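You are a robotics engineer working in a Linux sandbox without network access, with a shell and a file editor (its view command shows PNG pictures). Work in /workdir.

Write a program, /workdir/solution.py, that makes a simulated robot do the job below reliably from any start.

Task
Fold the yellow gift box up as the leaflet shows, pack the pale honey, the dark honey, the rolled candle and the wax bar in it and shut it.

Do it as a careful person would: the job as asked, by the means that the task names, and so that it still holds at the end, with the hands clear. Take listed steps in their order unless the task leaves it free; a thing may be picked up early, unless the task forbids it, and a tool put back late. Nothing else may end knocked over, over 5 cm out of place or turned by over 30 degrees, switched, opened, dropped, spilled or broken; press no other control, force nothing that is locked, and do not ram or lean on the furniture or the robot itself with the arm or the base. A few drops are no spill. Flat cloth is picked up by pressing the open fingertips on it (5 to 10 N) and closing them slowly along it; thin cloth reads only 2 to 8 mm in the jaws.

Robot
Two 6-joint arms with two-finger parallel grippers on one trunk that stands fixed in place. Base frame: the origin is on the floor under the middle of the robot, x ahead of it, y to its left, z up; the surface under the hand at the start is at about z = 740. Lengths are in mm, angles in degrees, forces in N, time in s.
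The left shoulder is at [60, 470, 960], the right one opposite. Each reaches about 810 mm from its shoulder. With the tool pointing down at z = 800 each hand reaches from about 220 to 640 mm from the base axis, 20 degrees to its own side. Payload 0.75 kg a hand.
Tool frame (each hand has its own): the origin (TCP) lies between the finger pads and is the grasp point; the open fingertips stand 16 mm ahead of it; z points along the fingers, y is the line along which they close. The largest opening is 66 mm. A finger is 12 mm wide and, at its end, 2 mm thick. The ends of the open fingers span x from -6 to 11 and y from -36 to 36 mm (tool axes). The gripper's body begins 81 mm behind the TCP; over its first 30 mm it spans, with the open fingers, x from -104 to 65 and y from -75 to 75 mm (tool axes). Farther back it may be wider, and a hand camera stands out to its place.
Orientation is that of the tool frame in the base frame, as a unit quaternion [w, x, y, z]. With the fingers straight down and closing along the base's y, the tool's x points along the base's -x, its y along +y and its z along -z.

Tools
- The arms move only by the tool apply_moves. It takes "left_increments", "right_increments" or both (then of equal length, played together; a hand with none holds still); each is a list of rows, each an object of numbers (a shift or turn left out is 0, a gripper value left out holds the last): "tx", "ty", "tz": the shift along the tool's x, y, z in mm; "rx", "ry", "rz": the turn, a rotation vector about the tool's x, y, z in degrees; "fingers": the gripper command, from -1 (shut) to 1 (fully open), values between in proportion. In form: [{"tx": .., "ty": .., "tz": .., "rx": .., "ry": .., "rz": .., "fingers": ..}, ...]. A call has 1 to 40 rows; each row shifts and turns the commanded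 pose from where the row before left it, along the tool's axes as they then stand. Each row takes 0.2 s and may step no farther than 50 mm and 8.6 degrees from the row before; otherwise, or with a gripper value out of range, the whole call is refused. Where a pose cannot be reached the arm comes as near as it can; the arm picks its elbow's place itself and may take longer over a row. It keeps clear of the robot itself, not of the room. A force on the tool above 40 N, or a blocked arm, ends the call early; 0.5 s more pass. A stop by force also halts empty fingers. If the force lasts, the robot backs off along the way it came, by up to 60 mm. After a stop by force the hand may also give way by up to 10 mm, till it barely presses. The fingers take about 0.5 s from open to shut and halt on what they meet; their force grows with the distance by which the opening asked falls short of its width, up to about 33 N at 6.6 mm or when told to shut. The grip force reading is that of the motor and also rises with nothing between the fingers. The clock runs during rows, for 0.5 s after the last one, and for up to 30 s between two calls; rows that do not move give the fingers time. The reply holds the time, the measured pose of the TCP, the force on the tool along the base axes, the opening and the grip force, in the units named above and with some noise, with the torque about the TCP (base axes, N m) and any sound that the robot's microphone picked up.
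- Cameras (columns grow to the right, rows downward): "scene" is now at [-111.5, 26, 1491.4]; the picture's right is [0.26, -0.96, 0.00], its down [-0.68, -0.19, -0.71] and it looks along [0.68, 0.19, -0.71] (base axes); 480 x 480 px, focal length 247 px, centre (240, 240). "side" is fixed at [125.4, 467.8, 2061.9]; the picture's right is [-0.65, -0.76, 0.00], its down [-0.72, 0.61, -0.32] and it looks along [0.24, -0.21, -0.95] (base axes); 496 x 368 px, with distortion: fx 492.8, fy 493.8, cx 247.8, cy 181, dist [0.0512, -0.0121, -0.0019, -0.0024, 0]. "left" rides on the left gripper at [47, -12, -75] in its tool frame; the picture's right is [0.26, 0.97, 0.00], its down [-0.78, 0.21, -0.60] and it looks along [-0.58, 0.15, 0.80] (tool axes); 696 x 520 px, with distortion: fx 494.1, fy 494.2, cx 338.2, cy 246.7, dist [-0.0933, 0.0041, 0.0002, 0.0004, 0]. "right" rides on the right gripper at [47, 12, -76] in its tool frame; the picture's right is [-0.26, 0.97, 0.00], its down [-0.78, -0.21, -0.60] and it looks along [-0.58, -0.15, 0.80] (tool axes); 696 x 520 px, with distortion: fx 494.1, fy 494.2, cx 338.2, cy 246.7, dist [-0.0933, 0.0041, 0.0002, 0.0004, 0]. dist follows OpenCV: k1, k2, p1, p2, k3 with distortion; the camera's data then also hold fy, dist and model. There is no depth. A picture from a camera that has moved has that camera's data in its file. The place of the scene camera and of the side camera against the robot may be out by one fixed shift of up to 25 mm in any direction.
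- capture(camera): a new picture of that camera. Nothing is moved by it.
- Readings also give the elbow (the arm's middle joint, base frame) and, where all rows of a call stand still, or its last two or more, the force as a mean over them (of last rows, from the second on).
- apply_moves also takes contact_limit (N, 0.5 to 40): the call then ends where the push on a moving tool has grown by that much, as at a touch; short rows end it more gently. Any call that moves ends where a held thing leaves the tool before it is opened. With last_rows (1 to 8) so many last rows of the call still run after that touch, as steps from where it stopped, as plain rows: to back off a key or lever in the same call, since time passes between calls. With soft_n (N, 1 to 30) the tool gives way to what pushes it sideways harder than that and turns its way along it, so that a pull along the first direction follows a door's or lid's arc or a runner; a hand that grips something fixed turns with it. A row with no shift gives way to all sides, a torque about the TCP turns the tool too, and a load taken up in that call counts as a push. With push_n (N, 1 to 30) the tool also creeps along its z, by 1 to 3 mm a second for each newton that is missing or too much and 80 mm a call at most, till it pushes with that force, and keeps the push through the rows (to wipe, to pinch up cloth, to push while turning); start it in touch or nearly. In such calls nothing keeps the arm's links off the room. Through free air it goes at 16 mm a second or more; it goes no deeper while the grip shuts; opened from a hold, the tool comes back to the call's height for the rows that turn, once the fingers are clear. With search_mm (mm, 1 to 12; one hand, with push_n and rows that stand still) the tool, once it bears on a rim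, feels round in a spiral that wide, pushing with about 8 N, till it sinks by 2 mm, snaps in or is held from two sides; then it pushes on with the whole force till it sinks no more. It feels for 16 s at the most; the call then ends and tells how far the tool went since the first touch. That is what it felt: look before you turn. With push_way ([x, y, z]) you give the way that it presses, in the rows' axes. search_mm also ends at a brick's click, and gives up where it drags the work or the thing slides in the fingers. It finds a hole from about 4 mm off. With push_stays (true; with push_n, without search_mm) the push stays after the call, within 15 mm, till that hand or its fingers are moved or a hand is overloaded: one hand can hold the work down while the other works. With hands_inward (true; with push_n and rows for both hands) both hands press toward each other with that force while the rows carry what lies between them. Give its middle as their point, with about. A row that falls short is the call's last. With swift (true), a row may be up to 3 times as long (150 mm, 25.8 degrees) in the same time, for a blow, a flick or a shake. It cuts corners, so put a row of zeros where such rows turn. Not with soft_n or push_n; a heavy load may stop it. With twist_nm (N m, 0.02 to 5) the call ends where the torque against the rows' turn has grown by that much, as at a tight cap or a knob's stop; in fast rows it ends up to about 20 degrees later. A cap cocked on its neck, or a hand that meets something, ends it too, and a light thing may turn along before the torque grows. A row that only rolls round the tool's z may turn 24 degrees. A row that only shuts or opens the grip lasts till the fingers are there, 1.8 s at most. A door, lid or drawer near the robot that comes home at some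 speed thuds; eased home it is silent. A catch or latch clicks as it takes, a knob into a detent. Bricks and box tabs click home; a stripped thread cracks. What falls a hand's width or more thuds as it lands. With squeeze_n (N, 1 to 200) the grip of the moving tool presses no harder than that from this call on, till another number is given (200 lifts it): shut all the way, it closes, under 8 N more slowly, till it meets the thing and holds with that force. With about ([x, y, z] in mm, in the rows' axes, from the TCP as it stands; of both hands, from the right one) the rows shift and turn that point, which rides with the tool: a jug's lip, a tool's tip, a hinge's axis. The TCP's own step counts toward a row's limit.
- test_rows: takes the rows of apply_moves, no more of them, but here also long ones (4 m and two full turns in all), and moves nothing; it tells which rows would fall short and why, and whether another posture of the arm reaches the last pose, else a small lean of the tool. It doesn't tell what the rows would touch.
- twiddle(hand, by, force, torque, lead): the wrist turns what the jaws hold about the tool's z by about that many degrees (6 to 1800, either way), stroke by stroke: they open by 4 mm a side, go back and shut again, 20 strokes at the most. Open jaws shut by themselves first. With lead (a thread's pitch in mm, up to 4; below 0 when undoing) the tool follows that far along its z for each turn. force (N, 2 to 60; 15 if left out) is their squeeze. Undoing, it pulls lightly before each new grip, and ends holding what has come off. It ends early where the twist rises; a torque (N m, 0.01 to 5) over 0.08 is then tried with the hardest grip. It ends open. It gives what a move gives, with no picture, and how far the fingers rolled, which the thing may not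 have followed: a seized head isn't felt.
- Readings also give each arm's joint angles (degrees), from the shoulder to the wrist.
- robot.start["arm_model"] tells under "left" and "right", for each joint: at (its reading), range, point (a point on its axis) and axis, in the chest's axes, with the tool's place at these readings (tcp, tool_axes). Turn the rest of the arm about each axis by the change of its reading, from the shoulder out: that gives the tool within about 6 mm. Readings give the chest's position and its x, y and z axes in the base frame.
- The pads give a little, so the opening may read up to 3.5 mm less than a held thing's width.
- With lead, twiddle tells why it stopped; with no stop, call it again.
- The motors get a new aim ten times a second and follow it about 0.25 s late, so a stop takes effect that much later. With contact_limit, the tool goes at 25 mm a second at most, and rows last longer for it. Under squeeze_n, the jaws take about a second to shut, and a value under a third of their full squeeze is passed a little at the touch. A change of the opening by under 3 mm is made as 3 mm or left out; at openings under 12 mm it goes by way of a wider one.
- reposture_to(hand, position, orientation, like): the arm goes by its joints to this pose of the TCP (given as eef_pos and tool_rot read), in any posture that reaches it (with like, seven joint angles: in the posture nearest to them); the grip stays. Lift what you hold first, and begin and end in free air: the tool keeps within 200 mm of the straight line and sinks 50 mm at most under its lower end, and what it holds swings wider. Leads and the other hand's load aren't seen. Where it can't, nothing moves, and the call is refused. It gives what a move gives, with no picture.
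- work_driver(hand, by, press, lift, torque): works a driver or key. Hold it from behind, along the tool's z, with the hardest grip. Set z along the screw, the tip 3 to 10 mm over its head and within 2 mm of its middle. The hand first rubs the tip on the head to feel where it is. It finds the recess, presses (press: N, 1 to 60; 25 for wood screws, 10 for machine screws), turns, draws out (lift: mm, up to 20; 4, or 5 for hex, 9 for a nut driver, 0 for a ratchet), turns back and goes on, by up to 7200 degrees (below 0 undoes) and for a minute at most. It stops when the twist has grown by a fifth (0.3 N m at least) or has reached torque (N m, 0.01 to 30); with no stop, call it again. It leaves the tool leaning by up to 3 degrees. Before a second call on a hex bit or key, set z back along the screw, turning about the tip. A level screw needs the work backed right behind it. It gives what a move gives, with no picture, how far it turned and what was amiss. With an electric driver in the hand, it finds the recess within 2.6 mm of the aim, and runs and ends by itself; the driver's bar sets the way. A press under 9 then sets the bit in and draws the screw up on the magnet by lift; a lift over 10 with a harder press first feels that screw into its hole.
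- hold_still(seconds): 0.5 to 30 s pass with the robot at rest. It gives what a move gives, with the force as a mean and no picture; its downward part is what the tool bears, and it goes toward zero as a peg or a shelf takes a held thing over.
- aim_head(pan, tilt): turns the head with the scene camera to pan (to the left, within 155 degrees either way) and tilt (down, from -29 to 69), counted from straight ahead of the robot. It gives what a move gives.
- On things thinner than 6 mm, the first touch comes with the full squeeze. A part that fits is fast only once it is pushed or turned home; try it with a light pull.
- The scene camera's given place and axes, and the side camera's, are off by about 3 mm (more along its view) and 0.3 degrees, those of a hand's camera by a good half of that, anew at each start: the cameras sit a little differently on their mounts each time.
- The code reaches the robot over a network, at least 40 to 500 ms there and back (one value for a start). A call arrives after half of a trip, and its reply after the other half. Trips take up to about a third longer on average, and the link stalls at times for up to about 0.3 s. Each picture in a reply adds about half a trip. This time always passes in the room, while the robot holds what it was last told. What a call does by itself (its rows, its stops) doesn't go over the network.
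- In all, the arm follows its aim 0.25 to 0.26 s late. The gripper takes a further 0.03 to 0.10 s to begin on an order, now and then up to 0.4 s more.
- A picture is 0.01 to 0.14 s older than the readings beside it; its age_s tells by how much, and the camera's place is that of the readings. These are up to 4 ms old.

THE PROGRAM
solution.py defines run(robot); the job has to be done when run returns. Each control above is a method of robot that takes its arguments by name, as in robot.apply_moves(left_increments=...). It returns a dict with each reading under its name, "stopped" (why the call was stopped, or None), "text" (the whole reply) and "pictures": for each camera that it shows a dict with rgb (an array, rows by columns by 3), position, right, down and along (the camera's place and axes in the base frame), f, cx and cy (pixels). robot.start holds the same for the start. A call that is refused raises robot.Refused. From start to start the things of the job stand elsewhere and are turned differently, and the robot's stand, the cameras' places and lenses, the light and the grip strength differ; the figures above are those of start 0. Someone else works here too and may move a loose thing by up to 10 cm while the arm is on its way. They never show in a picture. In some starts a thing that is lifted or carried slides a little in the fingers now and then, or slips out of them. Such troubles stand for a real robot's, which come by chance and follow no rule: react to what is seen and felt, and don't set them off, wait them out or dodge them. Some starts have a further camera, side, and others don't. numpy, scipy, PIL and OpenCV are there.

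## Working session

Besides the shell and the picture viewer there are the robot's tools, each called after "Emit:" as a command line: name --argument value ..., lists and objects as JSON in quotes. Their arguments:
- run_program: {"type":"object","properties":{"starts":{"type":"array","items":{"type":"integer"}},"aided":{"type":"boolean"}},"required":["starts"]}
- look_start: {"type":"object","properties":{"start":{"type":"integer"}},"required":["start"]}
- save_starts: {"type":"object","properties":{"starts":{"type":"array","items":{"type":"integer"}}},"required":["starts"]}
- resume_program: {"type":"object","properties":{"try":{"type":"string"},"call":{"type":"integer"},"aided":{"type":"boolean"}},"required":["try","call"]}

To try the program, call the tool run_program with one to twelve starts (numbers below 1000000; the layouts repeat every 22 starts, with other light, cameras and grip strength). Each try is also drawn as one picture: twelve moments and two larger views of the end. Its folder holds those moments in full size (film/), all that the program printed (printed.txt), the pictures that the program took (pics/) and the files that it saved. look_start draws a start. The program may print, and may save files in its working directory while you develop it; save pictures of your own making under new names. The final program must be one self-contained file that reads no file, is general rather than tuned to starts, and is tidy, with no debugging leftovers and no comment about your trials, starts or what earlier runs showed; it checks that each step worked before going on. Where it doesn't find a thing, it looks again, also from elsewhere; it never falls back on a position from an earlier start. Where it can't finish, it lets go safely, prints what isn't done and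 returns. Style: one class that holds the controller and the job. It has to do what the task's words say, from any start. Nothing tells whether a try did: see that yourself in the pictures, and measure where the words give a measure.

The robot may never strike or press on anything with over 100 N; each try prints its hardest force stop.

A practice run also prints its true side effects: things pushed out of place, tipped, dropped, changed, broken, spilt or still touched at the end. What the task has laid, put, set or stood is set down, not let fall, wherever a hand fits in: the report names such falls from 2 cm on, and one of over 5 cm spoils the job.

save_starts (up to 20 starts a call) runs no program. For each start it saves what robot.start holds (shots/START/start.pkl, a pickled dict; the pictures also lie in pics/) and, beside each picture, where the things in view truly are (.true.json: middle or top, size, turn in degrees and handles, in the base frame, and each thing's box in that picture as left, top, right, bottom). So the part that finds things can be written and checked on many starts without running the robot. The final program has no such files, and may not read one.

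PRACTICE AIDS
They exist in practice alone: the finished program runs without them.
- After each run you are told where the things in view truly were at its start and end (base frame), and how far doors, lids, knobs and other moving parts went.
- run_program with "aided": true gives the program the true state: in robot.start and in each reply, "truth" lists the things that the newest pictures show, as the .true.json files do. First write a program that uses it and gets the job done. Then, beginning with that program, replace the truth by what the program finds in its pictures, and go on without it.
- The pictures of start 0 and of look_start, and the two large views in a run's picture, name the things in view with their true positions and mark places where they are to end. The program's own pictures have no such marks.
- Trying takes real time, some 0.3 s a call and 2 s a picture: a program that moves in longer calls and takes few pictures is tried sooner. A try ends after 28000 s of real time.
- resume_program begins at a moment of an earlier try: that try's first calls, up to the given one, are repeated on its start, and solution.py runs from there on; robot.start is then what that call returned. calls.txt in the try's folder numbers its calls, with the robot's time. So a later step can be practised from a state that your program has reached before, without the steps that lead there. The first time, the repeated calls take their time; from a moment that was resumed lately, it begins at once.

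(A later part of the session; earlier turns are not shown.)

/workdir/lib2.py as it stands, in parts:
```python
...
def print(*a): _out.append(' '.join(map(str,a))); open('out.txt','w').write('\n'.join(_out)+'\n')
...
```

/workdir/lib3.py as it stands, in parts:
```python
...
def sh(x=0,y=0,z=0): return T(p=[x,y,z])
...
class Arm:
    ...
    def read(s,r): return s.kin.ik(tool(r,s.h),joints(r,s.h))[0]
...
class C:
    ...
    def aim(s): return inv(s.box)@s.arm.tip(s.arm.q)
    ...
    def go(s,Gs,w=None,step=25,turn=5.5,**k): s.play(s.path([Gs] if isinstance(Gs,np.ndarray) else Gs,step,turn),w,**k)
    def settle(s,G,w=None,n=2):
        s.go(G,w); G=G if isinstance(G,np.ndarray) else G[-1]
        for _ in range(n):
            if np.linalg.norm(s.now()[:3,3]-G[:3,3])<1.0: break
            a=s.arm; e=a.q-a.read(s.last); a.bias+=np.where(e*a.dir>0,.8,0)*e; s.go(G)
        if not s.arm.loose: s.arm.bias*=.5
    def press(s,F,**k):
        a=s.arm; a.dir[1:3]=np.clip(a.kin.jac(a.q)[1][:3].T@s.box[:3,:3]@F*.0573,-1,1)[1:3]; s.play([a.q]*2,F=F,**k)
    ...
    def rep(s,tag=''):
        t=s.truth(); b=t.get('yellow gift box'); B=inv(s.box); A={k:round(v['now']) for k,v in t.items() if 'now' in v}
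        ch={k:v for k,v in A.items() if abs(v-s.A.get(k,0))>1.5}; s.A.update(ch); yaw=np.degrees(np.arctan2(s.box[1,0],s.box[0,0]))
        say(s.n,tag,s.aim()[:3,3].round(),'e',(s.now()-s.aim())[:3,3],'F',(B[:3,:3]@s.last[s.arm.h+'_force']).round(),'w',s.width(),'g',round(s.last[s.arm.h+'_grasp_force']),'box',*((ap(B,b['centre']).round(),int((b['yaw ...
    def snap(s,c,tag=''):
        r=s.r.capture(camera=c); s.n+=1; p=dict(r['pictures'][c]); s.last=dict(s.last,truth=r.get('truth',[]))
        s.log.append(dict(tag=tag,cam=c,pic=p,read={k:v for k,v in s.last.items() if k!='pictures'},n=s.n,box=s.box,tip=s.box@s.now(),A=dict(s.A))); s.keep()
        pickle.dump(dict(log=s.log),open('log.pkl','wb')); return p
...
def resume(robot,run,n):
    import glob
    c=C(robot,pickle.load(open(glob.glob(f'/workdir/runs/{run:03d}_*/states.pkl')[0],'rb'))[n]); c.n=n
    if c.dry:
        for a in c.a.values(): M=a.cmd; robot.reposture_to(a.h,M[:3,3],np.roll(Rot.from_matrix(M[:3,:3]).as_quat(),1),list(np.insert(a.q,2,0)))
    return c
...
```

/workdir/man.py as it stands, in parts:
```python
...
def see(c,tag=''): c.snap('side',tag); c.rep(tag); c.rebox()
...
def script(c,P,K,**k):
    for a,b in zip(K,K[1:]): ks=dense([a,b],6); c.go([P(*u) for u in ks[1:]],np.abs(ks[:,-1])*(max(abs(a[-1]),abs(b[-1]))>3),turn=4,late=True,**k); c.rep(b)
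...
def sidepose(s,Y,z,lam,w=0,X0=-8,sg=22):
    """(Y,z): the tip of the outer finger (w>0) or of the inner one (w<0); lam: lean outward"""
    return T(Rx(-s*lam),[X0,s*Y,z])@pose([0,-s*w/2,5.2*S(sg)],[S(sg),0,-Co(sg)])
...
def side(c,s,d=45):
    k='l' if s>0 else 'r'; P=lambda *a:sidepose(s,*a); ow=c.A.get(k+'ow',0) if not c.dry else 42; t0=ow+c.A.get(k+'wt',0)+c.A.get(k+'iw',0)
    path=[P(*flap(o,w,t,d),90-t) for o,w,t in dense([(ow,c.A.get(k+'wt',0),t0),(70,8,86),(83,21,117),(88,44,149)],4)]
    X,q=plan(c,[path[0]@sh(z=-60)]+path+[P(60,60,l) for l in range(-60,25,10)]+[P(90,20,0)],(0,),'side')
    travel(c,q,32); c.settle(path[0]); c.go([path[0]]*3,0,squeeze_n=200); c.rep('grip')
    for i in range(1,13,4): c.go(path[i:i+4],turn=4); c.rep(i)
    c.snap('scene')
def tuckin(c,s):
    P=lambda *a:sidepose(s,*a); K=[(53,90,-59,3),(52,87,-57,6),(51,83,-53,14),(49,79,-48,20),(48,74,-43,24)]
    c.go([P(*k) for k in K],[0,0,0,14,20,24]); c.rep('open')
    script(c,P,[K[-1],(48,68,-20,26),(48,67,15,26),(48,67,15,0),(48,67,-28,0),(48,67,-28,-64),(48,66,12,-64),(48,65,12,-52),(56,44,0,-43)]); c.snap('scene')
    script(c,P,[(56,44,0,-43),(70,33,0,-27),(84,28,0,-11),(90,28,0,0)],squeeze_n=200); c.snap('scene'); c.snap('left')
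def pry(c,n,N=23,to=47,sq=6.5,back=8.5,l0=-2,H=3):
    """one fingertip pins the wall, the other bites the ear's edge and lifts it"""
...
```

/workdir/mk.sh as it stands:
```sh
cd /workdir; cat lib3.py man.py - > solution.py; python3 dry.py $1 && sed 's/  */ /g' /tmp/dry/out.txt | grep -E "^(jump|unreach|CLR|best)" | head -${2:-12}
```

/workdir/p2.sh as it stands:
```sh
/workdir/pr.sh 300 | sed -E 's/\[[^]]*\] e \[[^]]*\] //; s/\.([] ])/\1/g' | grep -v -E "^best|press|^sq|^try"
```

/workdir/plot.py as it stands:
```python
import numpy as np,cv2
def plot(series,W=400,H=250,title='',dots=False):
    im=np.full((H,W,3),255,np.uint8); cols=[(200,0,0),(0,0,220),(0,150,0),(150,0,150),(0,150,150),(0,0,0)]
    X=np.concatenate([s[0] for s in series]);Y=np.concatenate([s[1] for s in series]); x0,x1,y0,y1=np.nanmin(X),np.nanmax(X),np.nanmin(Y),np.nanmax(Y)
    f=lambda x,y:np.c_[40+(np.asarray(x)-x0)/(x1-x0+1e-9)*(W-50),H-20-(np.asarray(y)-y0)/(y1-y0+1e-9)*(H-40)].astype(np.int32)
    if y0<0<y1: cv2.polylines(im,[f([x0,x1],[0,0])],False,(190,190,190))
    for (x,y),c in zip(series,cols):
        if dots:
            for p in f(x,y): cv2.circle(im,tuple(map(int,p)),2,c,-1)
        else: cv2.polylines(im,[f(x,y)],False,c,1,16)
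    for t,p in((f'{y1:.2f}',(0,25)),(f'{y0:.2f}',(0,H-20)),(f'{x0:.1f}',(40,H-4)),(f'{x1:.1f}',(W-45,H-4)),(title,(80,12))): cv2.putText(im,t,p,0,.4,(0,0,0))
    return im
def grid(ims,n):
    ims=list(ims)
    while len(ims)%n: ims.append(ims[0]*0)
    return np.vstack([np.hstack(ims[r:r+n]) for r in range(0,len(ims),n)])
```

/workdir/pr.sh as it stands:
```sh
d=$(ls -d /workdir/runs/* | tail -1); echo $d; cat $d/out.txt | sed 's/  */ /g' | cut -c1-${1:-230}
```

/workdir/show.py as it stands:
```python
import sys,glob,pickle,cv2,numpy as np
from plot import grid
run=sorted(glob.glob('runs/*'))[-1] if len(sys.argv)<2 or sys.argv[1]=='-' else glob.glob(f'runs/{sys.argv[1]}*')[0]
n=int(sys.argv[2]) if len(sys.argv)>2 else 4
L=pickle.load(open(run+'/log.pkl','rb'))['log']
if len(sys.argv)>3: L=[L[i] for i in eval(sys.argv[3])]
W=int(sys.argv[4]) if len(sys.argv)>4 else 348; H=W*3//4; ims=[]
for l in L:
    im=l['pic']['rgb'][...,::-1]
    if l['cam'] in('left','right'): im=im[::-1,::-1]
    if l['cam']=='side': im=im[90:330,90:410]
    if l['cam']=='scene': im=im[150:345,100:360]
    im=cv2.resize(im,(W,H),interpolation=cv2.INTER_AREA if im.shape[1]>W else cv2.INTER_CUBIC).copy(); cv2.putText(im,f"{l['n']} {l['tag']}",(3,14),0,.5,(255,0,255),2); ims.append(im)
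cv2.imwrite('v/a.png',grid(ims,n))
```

View /workdir/v/a.png

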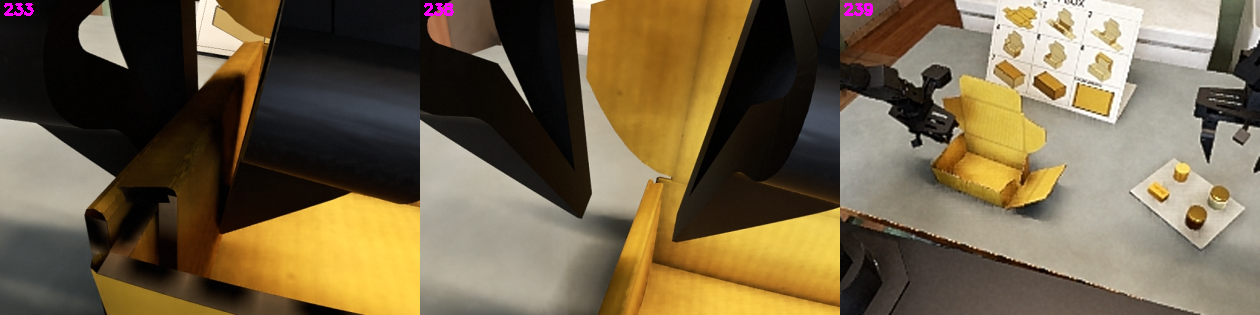

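```bash
cd /workdir && tail -12 solution.py && ./pr.sh 200 && cat dry.py && ls runs/078_start0 && cat runs/078_start0/printed.txt | head; tail -8 runs/078_start0/calls.txt | cut -c1-200
```

```text
        tr.append(f"{c.truth().get(n,{}).get('now',0):.0f} w{u} g{c.last['left_grasp_force']:.0f} F{f.round()} A{s*A[1]:.0f},{A[2]:.1f} B{s*B[1]:.0f},{B[2]:.1f} |")
    do([(l0,u) for u in np.interp(range(1,7),[0,3],[66,w1])],46,N,2); do([(l,w1-l*l/400) for l in np.r_[0,np.linspace(2,to,13)]],46,N+3); do([(l,w+3-l*l/300) for l in np.linspace(to,16,8)],64,N-8,0)
    c.go([P(2.6,14,65),P(5,14,66),P(12,14,66),P(30,12,66),P(80,0,66)],66,squeeze_n=200); say(n,*tr); see(c,n)
def seat(c,s,a=39):
    """takes the back ear and turns the back wall upright with it"""
    n='lbe' if s>0 else 'rbe'; H=lambda th,e:panel(n,{'bw':th,n:e})@pose([56.5+44,s*121,1.4],[-Co(a),-s*S(a),0],[0,0,-s]); th,e=(c.A['bw'],c.A[n]) if not c.dry else (72,78)
    X,q=plan(c,[H(th,e)@sh(z=-50),H(th,e),H(92,90)],(0,)); travel(c,q,34); c.settle(H(th,e)); c.go([H(th,e)]*3,0,squeeze_n=200); c.rep('ear')
    c.go([H(92,90),sh(z=-1)@H(93,90)],step=5,turn=3); c.rep('down'); c.go(H(89,88)); c.go([c.aim()]*2,30); c.go(c.aim()@sh(z=-60)); see(c,'seat')
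def job(robot):
    c=resume(robot,77,226); P=lambda *a:sidepose(1,*a)
    script(c,P,[(70,33,0,-27),(66,18,0,-31),(74,18,2,-22),(80,20,6,-15),(85,21,6,-9),(88,21,0,-4),(90,21,0,0)]); c.snap('left')
    script(c,P,[(90,21,0,0),(90,21,-6,0),(90,21,0,0),(76,22,0,-30),(76,90,0,-30)]); c.snap('left'); c.snap('scene')
/workdir/runs/078_start0
227 (66, 18, 0, -31) [-8. 82. 20.] e [-0.1 0.1 -0.7] F [-1. 2. 5.] w 29.9 g 2 box [-3. 2. 1.] 0 0 liw=66
228 (74, 18, 2, -22) [-8. 85. 20.] e [ 1.3 0.5 -0.7] F [-6. -2. 5.] w 23.0 g 5 box [-2. 2. 1.] -1 0 liw=73
229 (80, 20, 6, -15) [-8. 88. 21.] e [ 1.2 -0.5 -0.9] F [-4. -2. 2.] w 16.4 g 7 box [-2. 0. 2.] 0 0 liw=95 lwt=76
230 (85, 21, 6, -9) [-8. 90. 22.] e [ 1. -0.9 -0.7] F [ 1. 0. -4.] w 12.6 g 17 box [-1. 0. 3.] 0 0 liw=104 lfe=90 lwt=71
231 (88, 21, 0, -4) [-8. 90. 23.] e [-0.4 0.1 -1.4] F [ 5. 1. -5.] w 8.5 g 19 box [-2. 1. 2.] 0 0 liw=106 lwt=74
232 (90, 21, 0, 0) [-8. 90. 23.] e [-0.2 -1.2 -1.3] F [ 6. 1. -5.] w 8.3 g 33 box [-2. -1. 2.] 0 0 
234 (90, 21, -6, 0) [-8. 90. 23.] e [0.5 0.1 0.2] F [ 6. 2. -3.] w 8.6 g 33 box [-1. -1. 3.] 0 1 liw=101 lwt=79
235 (90, 21, 0, 0) [-8. 90. 23.] e [ 0.6 -0.3 -1.8] F [-5. -2. 3.] w 8.3 g 33 box [-3. -0. 2.] 0 1 liw=106 lwt=74
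236 (76, 22, 0, -30) [-8. 91. 24.] e [-0.8 -0.7 -0.3] F [ 5. 0. -5.] w 30.2 g 0 box [-2. 0. 1.] 0 0 liw=109 lwt=70
237 (76, 90, 0, -30) [-8. 91. 92.] e [0.2 0.6 0.6] F [ 1. -0. -7.] w 30.2 g 0 box [-2. 0. 1.] 0 0 
import sys,pickle,os,runpy,json,glob
from lib3 import *
class Refused(Exception): pass
class Mock:
    Refused=Refused; mock=1; seen=0
    def __init__(s,n):
        s.start=pickle.load(open(f'/workdir/shots/{n}/start.pkl','rb')); s.st=dict(s.start); s.k={h:Kin(s.start,h) for h in('left','right')}
        s.c={h:tool(s.start,h) for h in s.k}; s.n=0
        s.st['truth']=s.start['truth']=json.load(open(f'/workdir/shots/{n}/pics/000_side.true.json'))['things']; s.st['text']=''
    def apply_moves(s,**k):
        s.n+=1
        for h in s.k:
            for i,r in enumerate(k.get(h+'_increments',[])):
                t=[r.get(a,0) for a in('tx','ty','tz')]; w=[r.get(a,0) for a in('rx','ry','rz')]
                if np.linalg.norm(t)>50 or np.linalg.norm(w)>8.6: print('STEP',s.n,h,i,t,w)
                s.c[h]=s.c[h]@T(rv(w),t); q,e=s.k[h].ik(s.c[h],joints(s.st,h)); s.st[h+'_joint angles']=list(np.insert(q,2,0))
                if e>0 and s.n!=s.seen: s.seen=s.n; print('REACH',s.n,h,i,q,round(e))
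                if 'fingers' in r: s.st[h+'_gripper_width']=33*(1+r['fingers'])
            M=s.c[h]; s.st[h+'_eef_pos']=list(M[:3,3]); s.st[h+'_tool_rot']=list(np.roll(Rot.from_matrix(M[:3,:3]).as_quat(),1))
        return dict(s.st)
    def reposture_to(s,hand,position,orientation,like):
        M=s.c[hand]=T(qR(orientation),position); s.st[hand+'_joint angles']=like; s.st[hand+'_eef_pos']=position; s.st[hand+'_tool_rot']=orientation; return dict(s.st)
    def __getattr__(s,a):
        def f(**k): s.n+=1; return dict(s.st)
        return f
os.makedirs('/tmp/dry',exist_ok=True); m=Mock(sys.argv[1] if len(sys.argv)>1 else 0); os.chdir('/tmp/dry')
g=runpy.run_path('/workdir/solution.py'); g['run'](m); print('dry ok',m.n)
calls.txt
film
film.png
log.pkl
out.txt
pics
printed.txt
solution.py
states.pkl
233 568.1 s apply_moves
234 568.4 s capture
235 572.5 s apply_moves
236 576.4 s apply_moves
237 578.9 s apply_moves
238 581.4 s apply_moves
239 581.8 s capture
240 582.3 s capture
```

View /workdir/start0/pics/000_scene.png

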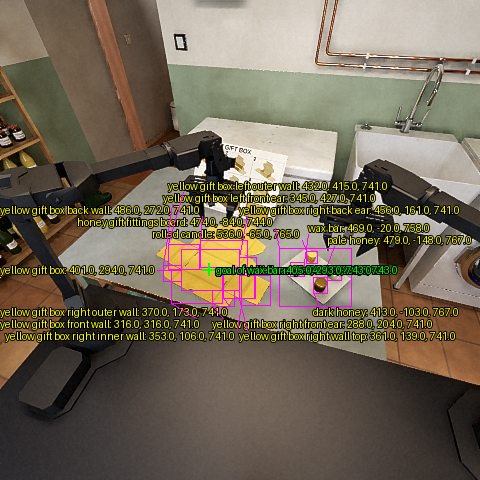

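```bash
cd /workdir && python3 - <<'E'
import re
s=open('man.py').read()
s=s.replace("""    script(c,P,[(56,44,0,-43),(70,33,0,-27),(84,28,0,-11),(90,28,0,0)],squeeze_n=200); c.snap('scene'); c.snap('left')
""","""    script(c,P,[(56,44,0,-43),(68,33,0,-29),(66,18,0,-31),(74,18,2,-22),(80,20,6,-15),(85,21,6,-9),(88,21,0,-4),(90,21,0,0),(76,22,0,-30),(76,90,0,-30)],squeeze_n=200); see(c,'tucked')
def click(c,s,N=15):
    P=lambda z:sidepose(s,88,z,0); c.settle(P(76),0); c.go(P(67),step=2); c.press([0,0,-N]); c.snap('side'); c.rep('press'); c.go([P(72),P(100)]); see(c,'click')
""")
open('man.py','w').write(s)
E
./mk.sh <<'E'
def job(robot):
    c=resume(robot,78,237); see(c); click(c,1); side(c,-1); tuckin(c,-1); click(c,-1); c.snap('scene')
E
```

```text
dry ok 49
best side 12 0 [ 66. 37. 88. -43. 86. 64.]
```

Emit:
resume_program --try "078_start0" --call 238 --aided true

```text
start 0: the program ran to its end; ended at 685 s after 49 calls; force stops 0; side effects: none; picture: runs/079_start0/film.png
truly, at the start (base frame, mm): yellow gift box middle [401.0, 294.0, 741.0], turned -104.0 degrees; pale honey middle [479.0, -148.0, 767.0], turned 146.0 degrees; yellow gift box inside top [405.0, 293.0, 743.0], turned -104.0 degrees; dark honey middle [413.0, -103.0, 767.0], turned 146.0 degrees; rolled candle middle [536.0, -65.0, 765.0], turned 146.0 degrees; wax bar middle [469.0, -20.0, 758.0], turned -124.0 degrees; yellow gift box right outer wall middle [370.0, 173.0, 741.0], turned to -0.0 degrees (shut 90.0, open 0.0); yellow gift box right front ear middle [288.0, 204.0, 741.0], turned to -0.0 degrees (shut 90.0, open 0.0); honey gift fittings board middle [474.0, -84.0, 744.0], turned 146.0 degrees; yellow gift box right wall top middle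 [361.0, 139.0, 741.0], turned to 0.0 degrees (shut 90.0, open 0.0); yellow gift box front wall middle [316.0, 316.0, 741.0], turned to 0.0 degrees (shut 90.0, open 0.0); yellow gift box right back ear middle [456.0, 161.0, 741.0], turned to 0.0 degrees (shut 90.0, open 0.0); yellow gift box right inner wall middle [353.0, 106.0, 741.0], turned to 0.0 degrees (shut 90.0, open 0.0); yellow gift box back wall middle [486.0, 272.0, 741.0], turned to -0.0 degrees (shut 90.0, open 0.0); yellow gift box left front ear middle [345.0, 427.0, 741.0], turned to -0.0 degrees (shut 90.0, open 0.0); yellow gift box left outer wall middle [432.0, 415.0, 741.0], turned to -0.0 degrees (shut 90.0, open 0.0)
truly, at the end (base frame, mm): yellow gift box middle [419.0, 386.0, 741.0], turned -99.0 degrees; pale honey middle [479.0, -148.0, 767.0], turned 146.0 degrees; yellow gift box inside top [423.0, 385.0, 743.0], turned -99.0 degrees; dark honey middle [413.0, -103.0, 767.0], turned 146.0 degrees; rolled candle middle [536.0, -65.0, 765.0], turned 146.0 degrees; wax bar middle [469.0, -20.0, 758.0], turned -124.0 degrees; yellow gift box right wall top middle [406.0, 297.0, 805.0], turned to 80.9 degrees (shut 90.0, open 0.0); yellow gift box right lid wing middle [464.0, 273.0, 860.0], turned to 0.4 degrees (shut 90.0, open 0.0); yellow gift box right outer wall middle [405.0, 294.0, 773.0], turned to 89.6 degrees (shut 90.0, open 0.0); yellow gift box lid middle [480.0, 377.0, 859.0], turned to -0.1 degrees (shut 90.0, open 0.0); yellow gift box front wall middle [362.0, 395.0, 773.0], turned to 87.8 degrees (shut 90.0, open 0.0); yellow gift box back wall middle [476.0, 377.0, 773.0], turned to 87.7 degrees (shut 90.0, open 0.0); yellow gift box tuck flap middle [483.0, 376.0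, 942.0], turned to 0.0 degrees (shut 90.0, open 0.0); yellow gift box left inner wall middle [434.0, 486.0, 804.0], turned to 64.2 degrees (shut 90.0, open 0.0); yellow gift box left front ear middle [400.0, 482.0, 773.0], turned to 86.0 degrees (shut 90.0, open 0.0); yellow gift box left back ear middle [465.0, 472.0, 773.0], turned to 84.8 degrees (shut 90.0, open 0.0)
truly, parts that move: yellow gift box right outer wall turns from 90 (shut) to 0 (open) degrees: -0 at the start, -0 to 89.8 on the way, 89.6 at the end; yellow gift box right front ear turns from 90 (shut) to 0 (open) degrees: -0 at the start, -0 to 89.5 on the way, 89.5 at the end; yellow gift box right wall top turns from 90 (shut) to 0 (open) degrees: 0 at the start, 0 to 89.4 on the way, 80.9 at the end; yellow gift box front wall turns from 90 (shut) to 0 (open) degrees: 0 at the start, 0 to 87.8 on the way, 87.8 at the end; yellow gift box right back ear turns from 90 (shut) to 0 (open) degrees: 0 at the start, 0 to 89.5 on the way, 89.5 at the end; yellow gift box right inner wall turns from 90 (shut) to 0 (open) degrees: 0 at the start, 0 to 107 on the way, 98.3 at the end; yellow gift box back wall turns from 90 (shut) to 0 (open) degrees: -0 at the start, -0 to 87.7 on the way, 87.7 at the end; yellow gift box left front ear turns from 90 (shut) to 0 (open) degrees: -0 at the start, -0 to 90 on the way, 86 at the end
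```

```bash
cd /workdir && ./p2.sh; python3 show.py - 4 "range(len(L))" 400
```

```text
/workdir/runs/079_start0
238 F [-0 1 -6] w 30.2 g 0 box [-2 0 1] 0 0 
246 click F [-0 1 -6] w 0.0 g 23 box [0 1 1] 0 0 
253 grip F [-3 4 3] w 1.8 g 32 box [-2 2 1] 0 0 rbe=79
254 1 F [ 6 -4 -1] w 1.8 g 33 box [-0 5 2] 0 0 riw=10 rwt=10 row=66 rbe=85
255 5 F [ 1 -2 6] w 1.8 g 33 box [1 6 2] 0 0 riw=17 rwt=24 row=76 rbe=87
256 9 F [-5 -2 5] w 1.8 g 32 box [-0 6 2] 0 0 rwt=52 rfe=88 row=80
258 open F [ 5 3 -5] w 24.1 g 1 box [-0 6 1] 0 0 rwt=75
259 (48, 68, -20, 26) F [ 5 1 -2] w 23.9 g 0 box [-0 7 1] 0 0 rwt=84
260 (48, 67, 15, 26) F [-4 3 4] w 26.8 g 0 box [ 1 10 1] 0 0 riw=14 rwt=88 row=76
261 (48, 67, 15, 0) F [-6 4 2] w 0.0 g 26 box [0 8 1] 0 0 
262 (48, 67, -28, 0) F [-1 -1 5] w 0.0 g 26 box [-2 8 1] 0 0 riw=16
263 (48, 67, -28, -64) F [ 1 -0 -4] w 63.7 g 0 box [-1 6 1] 0 0 riw=13
264 (48, 66, 12, -64) F [-6 4 4] w 63.7 g 0 box [-0 7 1] 0 0 riw=15
265 (48, 65, 12, -52) F [ 5 -3 -4] w 51.8 g 0 box [-1 8 1] 0 0 riw=13 row=79
266 (56, 44, 0, -43) F [1 1 4] w 41.9 g 0 box [-1 5 1] 0 0 riw=73 rwt=58 row=84 rbe=89 liw=107
268 (68, 33, 0, -29) F [-4 3 4] w 30.6 g 0 box [-2 -0 1] 1 0 riw=69 rwt=81 row=88
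269 (66, 18, 0, -31) F [-3 0 2] w 28.6 g 1 box [-2 1 1] 1 0 rwt=89
270 (74, 18, 2, -22) F [-4 4 4] w 22.1 g 5 box [-0 -0 1] 1 0 riw=76
271 (80, 20, 6, -15) F [-4 2 3] w 16.2 g 6 box [-1 -0 2] 1 0 riw=96 rwt=75
272 (85, 21, 6, -9) F [ 1 0 -5] w 11.3 g 14 box [ 3 -2 5] 0 1 row=90 riw=107 rfe=90 rwt=70
273 (88, 21, 0, -4) F [ 5 -4 -5] w 8.5 g 19 box [2 0 3] 0 1 rwt=74
274 (90, 21, 0, 0) F [ 6 -2 -5] w 8.3 g 33 box [-0 1 3] 0 1 
275 (76, 22, 0, -30) F [ 1 1 -5] w 30.2 g 0 box [ 1 -1 1] 0 0 riw=104
276 (76, 90, 0, -30) F [-0 -1 -6] w 30.2 g 0 box [ 1 -1 1] 0 0 
277 tucked F [-0 -1 -6] w 30.2 g 0 box [ 1 -1 1] 0 0 
281 text: ['heard: click, click']
285 click F [-0 0 -6] w 0.0 g 24 box [-0 -0 1] 0 0 
```

View /workdir/v/a.png

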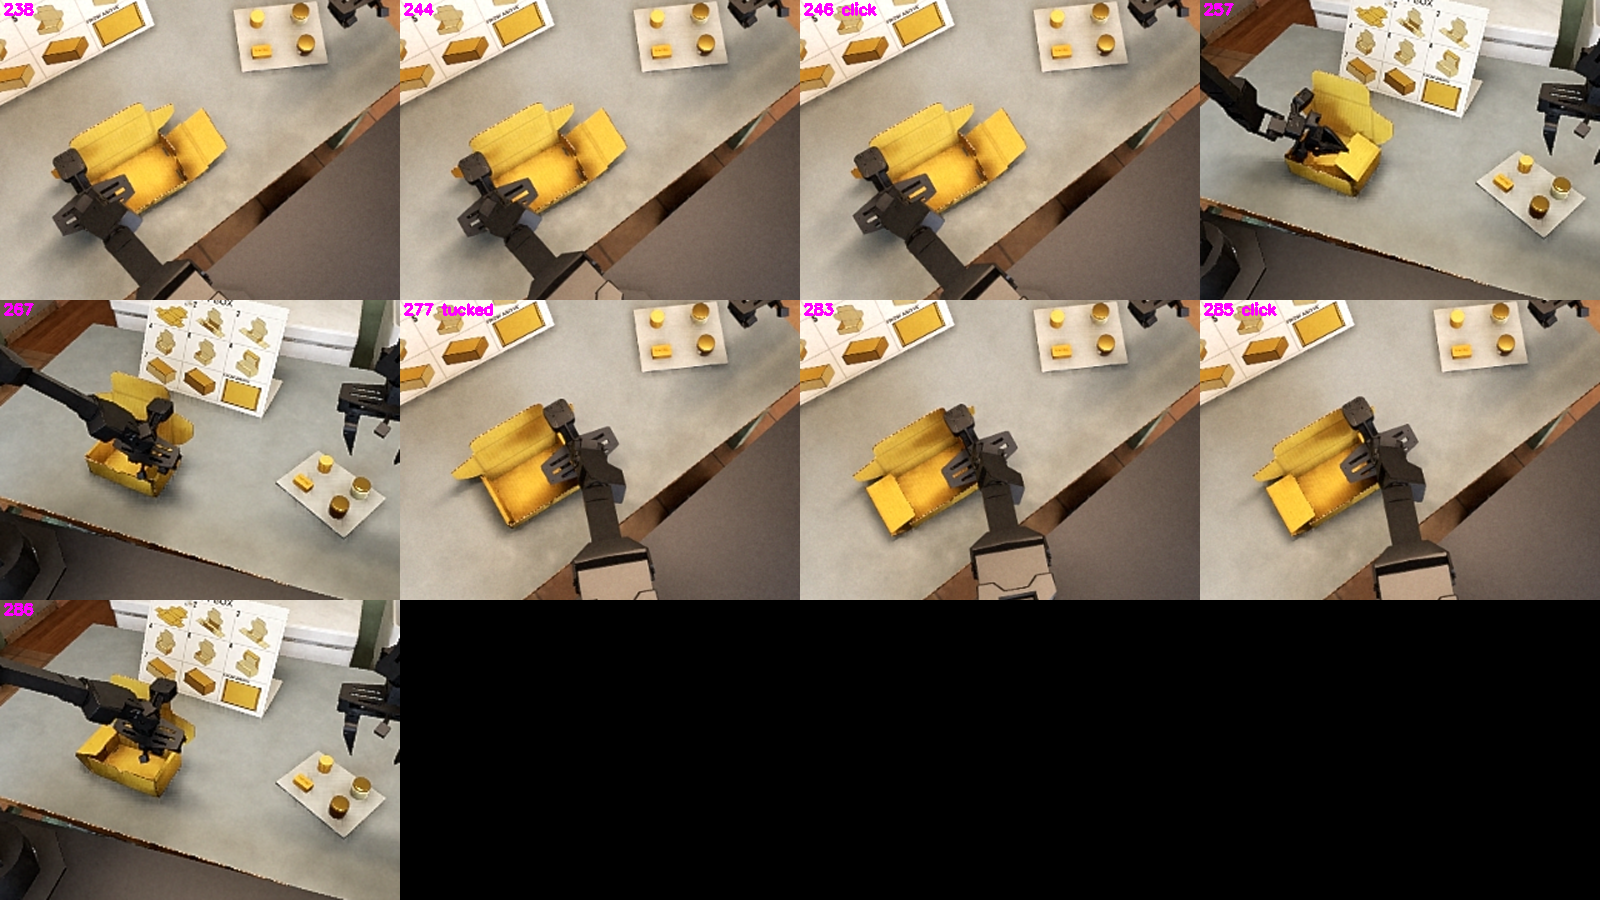

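```bash
cd /workdir && ./pr.sh 200 | grep -E "press|text"; python3 - <<'E'
import pickle
L=pickle.load(open('/workdir/runs/079_start0/log.pkl','rb'))['log']
for l in L: print(l['n'],l['cam'],{t['name'][16:]:round(t['now']) for t in l['read']['truth'] if 'now' in t and 'left' in t['name']})
E
```

```text
244 press [-8. 88. 69.] e [0.8 0.2 0.7] F [-1. 0. 12.] w 0.0 g 24 box [1. 0. 1.] 0 0 
281 text: ['heard: click, click']
283 press [ -8. -88. 69.] e [-0.4 0.2 -0.1] F [-1. 0. 8.] w 0.0 g 24 box [-0. -0. 2.] 0 0 riw=98 fw=88 bw=88 lfe=86 liw=64
238 side {'left wall top': 70, 'left inner wall': 109, 'left outer wall': 90, 'left lid wing': 0, 'left front ear': 90}
244 side {'left wall top': 70, 'left inner wall': 109, 'left outer wall': 90, 'left front ear': 90, 'left lid wing': 0}
246 side {'left wall top': 70, 'left lid wing': 0, 'left inner wall': 109, 'left outer wall': 90, 'left front ear': 90}
257 scene {}
267 scene {'left inner wall': 107}
277 side {'left wall top': 70, 'left inner wall': 106}
283 side {'left front ear': 86, 'left inner wall': 64, 'left lid wing': 0}
285 side {'left inner wall': 64, 'left front ear': 86, 'left lid wing': 0}
286 scene {'left inner wall': 64, 'left front ear': 86, 'left back ear': 85}
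```

```bash
cd /workdir && ./mk.sh <<'E'
def job(robot):
    c=resume(robot,78,232); P=lambda *a:sidepose(1,*a)
    script(c,P,[(90,21,0,0),(90,19,0,0),(90,17,0,0),(90,17,-5,0),(90,17,-9,0),(90,17,-13,0),(90,19,0,0),(76,22,0,-30),(76,90,0,-30)]); see(c)
E
```

```text
dry ok 9
```

Emit:
resume_program --try "078_start0" --call 233 --aided true

```text
start 0: the program ran to its end; ended at 593 s after 9 calls; force stops 0; side effects: none; picture: runs/080_start0/film.png
truly, at the start (base frame, mm): yellow gift box middle [401.0, 294.0, 741.0], turned -104.0 degrees; pale honey middle [479.0, -148.0, 767.0], turned 146.0 degrees; yellow gift box inside top [405.0, 293.0, 743.0], turned -104.0 degrees; dark honey middle [413.0, -103.0, 767.0], turned 146.0 degrees; rolled candle middle [536.0, -65.0, 765.0], turned 146.0 degrees; wax bar middle [469.0, -20.0, 758.0], turned -124.0 degrees; yellow gift box right outer wall middle [370.0, 173.0, 741.0], turned to -0.0 degrees (shut 90.0, open 0.0); yellow gift box right front ear middle [288.0, 204.0, 741.0], turned to -0.0 degrees (shut 90.0, open 0.0); honey gift fittings board middle [474.0, -84.0, 744.0], turned 146.0 degrees; yellow gift box right wall top middle [361.0, 139.0, 741.0], turned to 0.0 degrees (shut 90.0, open 0.0); yellow gift box front wall middle [316.0, 316.0, 741.0], turned to 0.0 degrees (shut 90.0, open 0.0); yellow gift box right back ear middle [456.0, 161.0, 741.0], turned to 0.0 degrees (shut 90.0, open 0.0); yellow gift box right inner wall middle [353.0, 106.0, 741.0], turned to 0.0 degrees (shut 90.0, open 0.0); yellow gift box back wall middle [486.0, 272.0, 741.0], turned to -0.0 degrees (shut 90.0, open 0.0); yellow gift box left front ear middle [345.0, 427.0, 741.0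], turned to -0.0 degrees (shut 90.0, open 0.0); yellow gift box left outer wall middle [432.0, 415.0, 741.0], turned to -0.0 degrees (shut 90.0, open 0.0)
truly, at the end (base frame, mm): yellow gift box middle [416.0, 386.0, 741.0], turned -99.0 degrees; pale honey middle [479.0, -148.0, 767.0], turned 146.0 degrees; yellow gift box inside top [420.0, 386.0, 743.0], turned -99.0 degrees; dark honey middle [413.0, -103.0, 767.0], turned 146.0 degrees; rolled candle middle [536.0, -65.0, 765.0], turned 146.0 degrees; wax bar middle [469.0, -20.0, 758.0], turned -124.0 degrees; yellow gift box left wall top middle [430.0, 475.0, 805.0], turned to 80.3 degrees (shut 90.0, open 0.0); yellow gift box left lid wing middle [495.0, 481.0, 860.0], turned to 0.4 degrees (shut 90.0, open 0.0); yellow gift box left inner wall middle [430.0, 472.0, 775.0], turned to 99.0 degrees (shut 90.0, open 0.0); yellow gift box left outer wall middle [431.0, 479.0, 773.0], turned to 89.6 degrees (shut 90.0, open 0.0); yellow gift box left front ear middle [398.0, 480.0, 773.0], turned to 89.5 degrees (shut 90.0, open 0.0); yellow gift box lid middle [479.0, 377.0, 859.0], turned to -0.1 degrees (shut 90.0, open 0.0); yellow gift box front wall middle [359.0, 395.0, 773.0], turned to 87.3 degrees (shut 90.0, open 0.0); yellow gift box back wall middle [474.0, 377.0, 773.0], turned to 86.5 degrees (shut 90.0, open 0.0); yellow gift box tuck flap middle [484.0, 376.0, 942.0], turned to 0.0 degrees (shut 90.0, open 0.0); yellow gift box right front ear middle [370.0, 300.0, 773.0], turned to 84.9 degrees (shut 90.0, open 0.0)
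truly, parts that move: yellow gift box right outer wall turns from 90 (shut) to 0 (open) degrees: -0 at the start, -0 to -0 on the way, -0 at the end; yellow gift box right front ear turns from 90 (shut) to 0 (open) degrees: -0 at the start, -0 to 85 on the way, 84.9 at the end; yellow gift box right wall top turns from 90 (shut) to 0 (open) degrees: 0 at the start, 0 to 0 on the way, 0 at the end; yellow gift box front wall turns from 90 (shut) to 0 (open) degrees: 0 at the start, 0 to 87.3 on the way, 87.3 at the end; yellow gift box right back ear turns from 90 (shut) to 0 (open) degrees: 0 at the start, 0 to 80.9 on the way, 80.9 at the end; yellow gift box right inner wall turns from 90 (shut) to 0 (open) degrees: 0 at the start, 0 to 0 on the way, 0 at the end; yellow gift box back wall turns from 90 (shut) to 0 (open) degrees: -0 at the start, -0 to 86.5 on the way, 86.5 at the end; yellow gift box left front ear turns from 90 (shut) to 0 (open) degrees: -0 at the start, -0 to 90 on the way, 89.5 at the end
```

```bash
cd /workdir && ./pr.sh 170
```

```text
/workdir/runs/080_start0
233 (90, 19, 0, 0) [-8. 90. 21.] e [-1.1 1.2 -0.9] F [-4. -1. 9.] w 8.3 g 33 box [-3. 1. 1.] 0 0 
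234 (90, 17, 0, 0) [-8. 90. 19.] e [0.4 0.3 1.1] F [-8. -3. 11.] w 8.3 g 33 box [-2. 0. 2.] 0 0 
235 (90, 17, -5, 0) [-8. 90. 19.] e [ 1.8 -1.2 1.7] F [ 6. 2. -3.] w 8.5 g 33 box [ 0. -2. 2.] 0 0 liw=102 lwt=78
236 text: ['heard: click, click']
236 (90, 17, -9, 0) [-8. 90. 19.] e [ 2.4 -1.2 1.1] F [-1. 1. 7.] w 9.9 g 33 box [-1. -3. 2.] 0 0 liw=99 lwt=81
237 (90, 17, -13, 0) [-8. 90. 19.] e [ 2.6 -0.8 2.4] F [0. 3. 9.] w 12.8 g 34 box [ 0. -3. 3.] 0 1 liw=97 lwt=83 rbe=79
238 (90, 19, 0, 0) [-8. 90. 21.] e [ 2.9 -0. 3. ] F [-4. -2. 1.] w 8.3 g 33 box [-1. 0. 7.] 0 1 liw=100 lwt=81
239 (76, 22, 0, -30) [-8. 91. 24.] e [-2.7 -1.4 -1.2] F [ 1. -1. -5.] w 30.4 g 0 box [-4. -0. 1.] 0 0 fw=87 bw=86 rbe=81
240 (76, 90, 0, -30) [-8. 91. 92.] e [ 0.9 1.6 -0. ] F [ 1. -0. -6.] w 30.4 g 0 box [-4. -0. 1.] 0 0 
241 [-8. 91. 92.] e [ 0.9 1.6 -0. ] F [ 1. -0. -6.] w 30.4 g 0 box [-4. -0. 1.] 0 0 
```

```bash
cd /workdir && python3 - <<'E'
s=open('man.py').read()
s=s.replace("(88,21,0,-4),(90,21,0,0),(76,22,0,-30),","(88,21,0,-4),(90,20,0,0),(90,19,-11,0),(76,22,-5,-30),")
open('man.py','w').write(s)
E
./mk.sh <<'E'
def job(robot):
    c=resume(robot,80,241); side(c,-1); tuckin(c,-1); c.go(sh(z=150)@c.aim()); c.snap('scene'); c.snap('left')
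E
cat lay.py; python3 - <<'E'
import json,numpy as np
for n in range(20):
    t={}
    for cam in('scene','side'):
        for x in json.load(open(f'/workdir/shots/{n}/pics/000_{cam}.true.json'))['things']: t[x['name']]=x
    o=[]
    for k in('pale honey','dark honey','rolled candle','wax bar'):
        if k in t: p=np.array(t[k]['centre'][:2]); o.append(f"({p[0]:.0f},{p[1]:.0f}) L{np.hypot(*(p-[60,470])):.0f} R{np.hypot(*(p-[60,-470])):.0f}")
    b=t['honey gift fittings board']; print(n,np.round(b['centre'][:2]),round(b['yaw']),'|'.join(o))
E
```

```text
dry ok 35
best side 11 0 [ 67. 37. 89. -43. 86. 64.]
from lib1 import *
from plot import grid
import json,glob
def things(n):
    T={}
    for f in glob.glob(f'shots/{n}/pics/*.true.json'):
        for t in json.load(open(f))['things']: T[t['name']]=t
    return T
if __name__=='__main__':
    ims=[]; s_=.24
    for n in range(20):
        s=pickle.load(open(f'shots/{n}/start.pkl','rb')); t=things(n); b=t.get('yellow gift box inside'); o=t.get('honey gift fittings board')
        if b:
            c=np.array(b['top'][:2])-[60,470]; az=np.degrees(np.arctan2(c[1],c[0]))
            print(n,b['top'][:2],b['yaw']+90,'r',round(np.hypot(*c)),'az',round(az),'rel',round(b['yaw']+90-az),'board',o and o['centre'][:2],o and o['yaw'])
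        p=s['pictures']['side']; Y,X=np.meshgrid(np.arange(900,-400,-1/s_),np.arange(1000,0,-1/s_))
        uv=proj(p,ap(inv(campose(p)),np.stack([X,Y,X*0+740],-1))).astype(np.float32)
        im=cv2.remap(p['rgb'][...,::-1].copy(),uv[...,0],uv[...,1],cv2.INTER_CUBIC)
        for y in(470,-470):
            cc=(int((900-y)*s_),int(940*s_)); cv2.circle(im,cc,4,(0,0,255),-1); cv2.circle(im,cc,int(700*s_),(0,0,255),1)
        cv2.line(im,(0,int(815*s_)),(400,int(815*s_)),(255,0,0),1); cv2.putText(im,str(n),(3,18),0,.6,(255,0,255),2); ims.append(im)
    cv2.imwrite('v/a.png',grid(ims,5))
0 [474. -84.] 146 (479,-148) L747 R528|(413,-103) L673 R509|(536,-65) L716 R625|(469,-20) L638 R608
1 [551. -37.] 132 (541,-100) L746 R607|(487,-41) L666 R605|(615,-33) L749 R706|(561,27) L669 R706Traceback (most recent call last):
  File "<stdin>", line 9, in <module>
KeyError: 'honey gift fittings board'
```

Emit:
resume_program --try "080_start0" --call 242 --aided true

```text
start 0: the program ran to its end; ended at 692 s after 35 calls; force stops 0; side effects: none; picture: runs/081_start0/film.png
truly, at the start (base frame, mm): yellow gift box middle [401.0, 294.0, 741.0], turned -104.0 degrees; pale honey middle [479.0, -148.0, 767.0], turned 146.0 degrees; yellow gift box inside top [405.0, 293.0, 743.0], turned -104.0 degrees; dark honey middle [413.0, -103.0, 767.0], turned 146.0 degrees; rolled candle middle [536.0, -65.0, 765.0], turned 146.0 degrees; wax bar middle [469.0, -20.0, 758.0], turned -124.0 degrees; yellow gift box right outer wall middle [370.0, 173.0, 741.0], turned to -0.0 degrees (shut 90.0, open 0.0); yellow gift box right front ear middle [288.0, 204.0, 741.0], turned to -0.0 degrees (shut 90.0, open 0.0); honey gift fittings board middle [474.0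, -84.0, 744.0], turned 146.0 degrees; yellow gift box right wall top middle [361.0, 139.0, 741.0], turned to 0.0 degrees (shut 90.0, open 0.0); yellow gift box front wall middle [316.0, 316.0, 741.0], turned to 0.0 degrees (shut 90.0, open 0.0); yellow gift box right back ear middle [456.0, 161.0, 741.0], turned to 0.0 degrees (shut 90.0, open 0.0); yellow gift box right inner wall middle [353.0, 106.0, 741.0], turned to 0.0 degrees (shut 90.0, open 0.0); yellow gift box back wall middle [486.0, 272.0, 741.0], turned to -0.0 degrees (shut 90.0, open 0.0); yellow gift box left front ear middle [345.0, 427.0, 741.0], turned to -0.0 degrees (shut 90.0, open 0.0); yellow gift box left outer wall middle [432.0, 415.0, 741.0], turned to -0.0 degrees (shut 90.0, open 0.0)
truly, at the end (base frame, mm): yellow gift box middle [325.0, 340.0, 798.0], turned -63.0 degrees; pale honey middle [479.0, -148.0, 767.0], turned 146.0 degrees; yellow gift box inside top [327.0, 341.0, 794.0], turned -63.0 degrees; dark honey middle [413.0, -103.0, 767.0], turned 146.0 degrees; rolled candle middle [536.0, -65.0, 765.0], turned 146.0 degrees; wax bar middle [469.0, -20.0, 758.0], turned -124.0 degrees; yellow gift box front wall middle [352.0, 354.0, 856.0], turned to 88.2 degrees (shut 90.0, open 0.0); yellow gift box right inner wall middle [436.0, 276.0, 800.0], turned to 73.1 degrees (shut 90.0, open 0.0); yellow gift box right outer wall middle [398.0, 250.0, 799.0], turned to 51.3 degrees (shut 90.0, open 0.0); yellow gift box right wall top middle [432.0, 245.0, 799.0], turned to 26.7 degrees (shut 90.0, open 0.0); yellow gift box left inner wall middle [316.0, 432.0, 799.0], turned to 98.9 degrees (shut 90.0, open 0.0); yellow gift box left wall top middle [342.0, 450.0, 800.0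], turned to 80.3 degrees (shut 90.0, open 0.0); yellow gift box back wall middle [355.0, 355.0, 741.0], turned to 88.6 degrees (shut 90.0, open 0.0); yellow gift box right lid wing middle [479.0, 300.0, 742.0], turned to 0.2 degrees (shut 90.0, open 0.0); yellow gift box lid middle [432.0, 394.0, 742.0], turned to 0.4 degrees (shut 90.0, open 0.0); yellow gift box tuck flap middle [506.0, 431.0, 743.0], turned to 0.2 degrees (shut 90.0, open 0.0)
truly, parts that move: yellow gift box right outer wall turns from 90 (shut) to 0 (open) degrees: -0 at the start, -0 to 90.4 on the way, 51.3 at the end; yellow gift box right front ear turns from 90 (shut) to 0 (open) degrees: -0 at the start, -0 to 90 on the way, 89.2 at the end; yellow gift box right wall top turns from 90 (shut) to 0 (open) degrees: 0 at the start, 0 to 93.6 on the way, 26.7 at the end; yellow gift box front wall turns from 90 (shut) to 0 (open) degrees: 0 at the start, 0 to 88.5 on the way, 88.2 at the end; yellow gift box right back ear turns from 90 (shut) to 0 (open) degrees: 0 at the start, 0 to 90 on the way, 89.3 at the end; yellow gift box right inner wall turns from 90 (shut) to 0 (open) degrees: 0 at the start, 0 to 128.2 on the way, 73.1 at the end; yellow gift box back wall turns from 90 (shut) to 0 (open) degrees: -0 at the start, -0 to 88.6 on the way, 88.6 at the end; yellow gift box left front ear turns from 90 (shut) to 0 (open) degrees: -0 at the start, -0 to 90 on the way, 89.5 at the end
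```

```bash
cd /workdir && ./p2.sh | tail -9; python3 lay.py; ls -t v | head -3
```

```text
265 (74, 18, 2, -22) F [-2 2 2] w 22.1 g 1 box [ 8 -2 2] 0 0 riw=113 rfe=90 rwt=52
266 (80, 20, 6, -15) F [-4 3 3] w 14.0 g 1 box [ 7 -1 3] 0 2 row=90 riw=119 rwt=54
267 (85, 21, 6, -9) F [ 1 -0 0] w 9.4 g 6 box [ 9 -1 8] -1 3 rwt=60
268 (88, 21, 0, -4) F [ 6 -3 0] w 8.3 g 20 box [ 7 -0 3] 0 1 
269 (90, 20, 0, 0) F [-0 -0 2] w 7.9 g 33 box [ 6 -1 2] 0 1 
270 (90, 19, -11, 0) F [-2 -1 11] w 10.8 g 33 box [ 8 -0 5] 0 2 riw=114 rwt=66
271 (76, 22, -5, -30) F [ 2 3 -0] w 30.2 g 1 box [ 5 -11 1] 1 0 riw=106 row=88 rwt=50
272 (76, 90, 0, -30) F [ 1 1 -7] w 30.2 g 1 box [ 4 -25 33] 3 20 riw=102 rwt=45
273 tucked F [ 1 1 -7] w 30.2 g 1 box [ 4 -25 33] 3 20 
0 [405.0, 293.0] -14.0 r 388 az -27 rel 13 board [474.0, -84.0] 146.0
1 [457.0, 289.0] 20.0 r 436 az -25 rel 45 board [551.0, -37.0] 132.0
2 [409.0, 413.0] -25.0 r 354 az -9 rel -16 board None None
3 [290.0, 341.0] -4.0 r 264 az -29 rel 25 board [372.0, -36.0] -141.0
4 [371.0, 289.0] 13.0 r 360 az -30 rel 43 board [405.0, -93.0] -16.0
5 [296.0, 276.0] 13.0 r 306 az -39 rel 52 board None None
6 [335.0, 348.0] 0.0 r 301 az -24 rel 24 board None None
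7 [428.0, 283.0] -22.0 r 413 az -27 rel 5 board [443.0, -144.0] 44.0
8 [298.0, 207.0] -14.0 r 355 az -48 rel 34 board [324.0, -162.0] 141.0
9 [433.0, 186.0] 39.0 r 469 az -37 rel 76 board [439.0, -135.0] 167.0
10 [418.0, 264.0] 7.0 r 413 az -30 rel 37 board [350.0, -168.0] 167.0
11 [357.0, 103.0] -23.0 r 472 az -51 rel 28 board [316.0, -238.0] 21.0
12 [381.0, 286.0] -29.0 r 370 az -30 rel 1 board None None
13 [354.0, 410.0] 0.0 r 300 az -12 rel 12 board None None
14 [307.0, 408.0] 17.0 r 255 az -14 rel 31 board [374.0, 50.0] 152.0
15 [255.0, 295.0] -4.0 r 262 az -42 rel 38 board None None
16 [367.0, 253.0] 41.0 r 376 az -35 rel 76 board [508.0, -70.0] -94.0
17 [384.0, 300.0] 6.0 r 366 az -28 rel 34 board None None
18 [406.0, 238.0] 21.0 r 417 az -34 rel 55 board None None
19 [269.0, 339.0] 17.0 r 247 az -32 rel 49 board None None
a.png
b.png
mosaic.png
```

```bash
cd /workdir && ./p2.sh | head -18; cp v/a.png v/lay.png; python3 show.py - 3 "[0,1,2]" 420
```

```text
/workdir/runs/081_start0
248 grip F [ 2 -4 0] w 1.8 g 33 box [-2 2 2] 0 0 
249 1 F [ 5 -5 -0] w 1.8 g 33 box [2 3 2] 0 0 riw=10 rwt=10 row=66 rbe=87
250 5 F [ 2 -1 6] w 1.8 g 33 box [2 3 2] 0 0 riw=16 rwt=23 row=78 rfe=88
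251 9 F [-4 -3 4] w 1.8 g 33 box [2 3 1] 0 0 rwt=49 row=83 rbe=89
253 open F [ 6 2 -4] w 23.9 g 1 box [2 3 1] 0 0 rwt=68 row=86 bw=88
254 (48, 68, -20, 26) F [ 6 1 -4] w 26.8 g 0 box [2 4 1] 0 0 rwt=77
255 (48, 67, 15, 26) F [-5 4 3] w 26.6 g 0 box [3 6 1] 0 0 riw=13 rwt=85 row=83
256 (48, 67, 15, 0) F [-4 2 3] w 0.0 g 26 box [3 7 1] 0 0 riw=11 rwt=89 row=78
257 (48, 67, -28, 0) F [-1 -1 3] w 0.0 g 26 box [2 9 1] -1 0 rwt=93 row=75
258 (48, 67, -28, -64) F [-1 1 -4] w 63.5 g 0 box [ 4 13 1] -1 0 row=71 rbe=87
259 (48, 66, 12, -64) F [-5 3 4] w 63.7 g 0 box [ 3 15 1] -1 0 riw=13
260 (48, 65, 12, -52) F [ 5 -5 -3] w 53.6 g 0 box [ 3 14 1] -1 0 
261 (56, 44, 0, -43) F [-6 2 25] w 42.7 g 2 box [ 6 11 1] -1 0 riw=105 rwt=18 row=79 rbe=89
263 (68, 33, 0, -29) F [-3 8 20] w 34.4 g 16 box [14 -2 1] -1 0 riw=128 rwt=1 row=85
264 (66, 18, 0, -31) F [ 0 -1 3] w 31.0 g 1 box [ 8 -1 1] -1 0 riw=108 row=88 rwt=48
265 (74, 18, 2, -22) F [-2 2 2] w 22.1 g 1 box [ 8 -2 2] 0 0 riw=113 rfe=90 rwt=52
266 (80, 20, 6, -15) F [-4 3 3] w 14.0 g 1 box [ 7 -1 3] 0 2 row=90 riw=119 rwt=54
```

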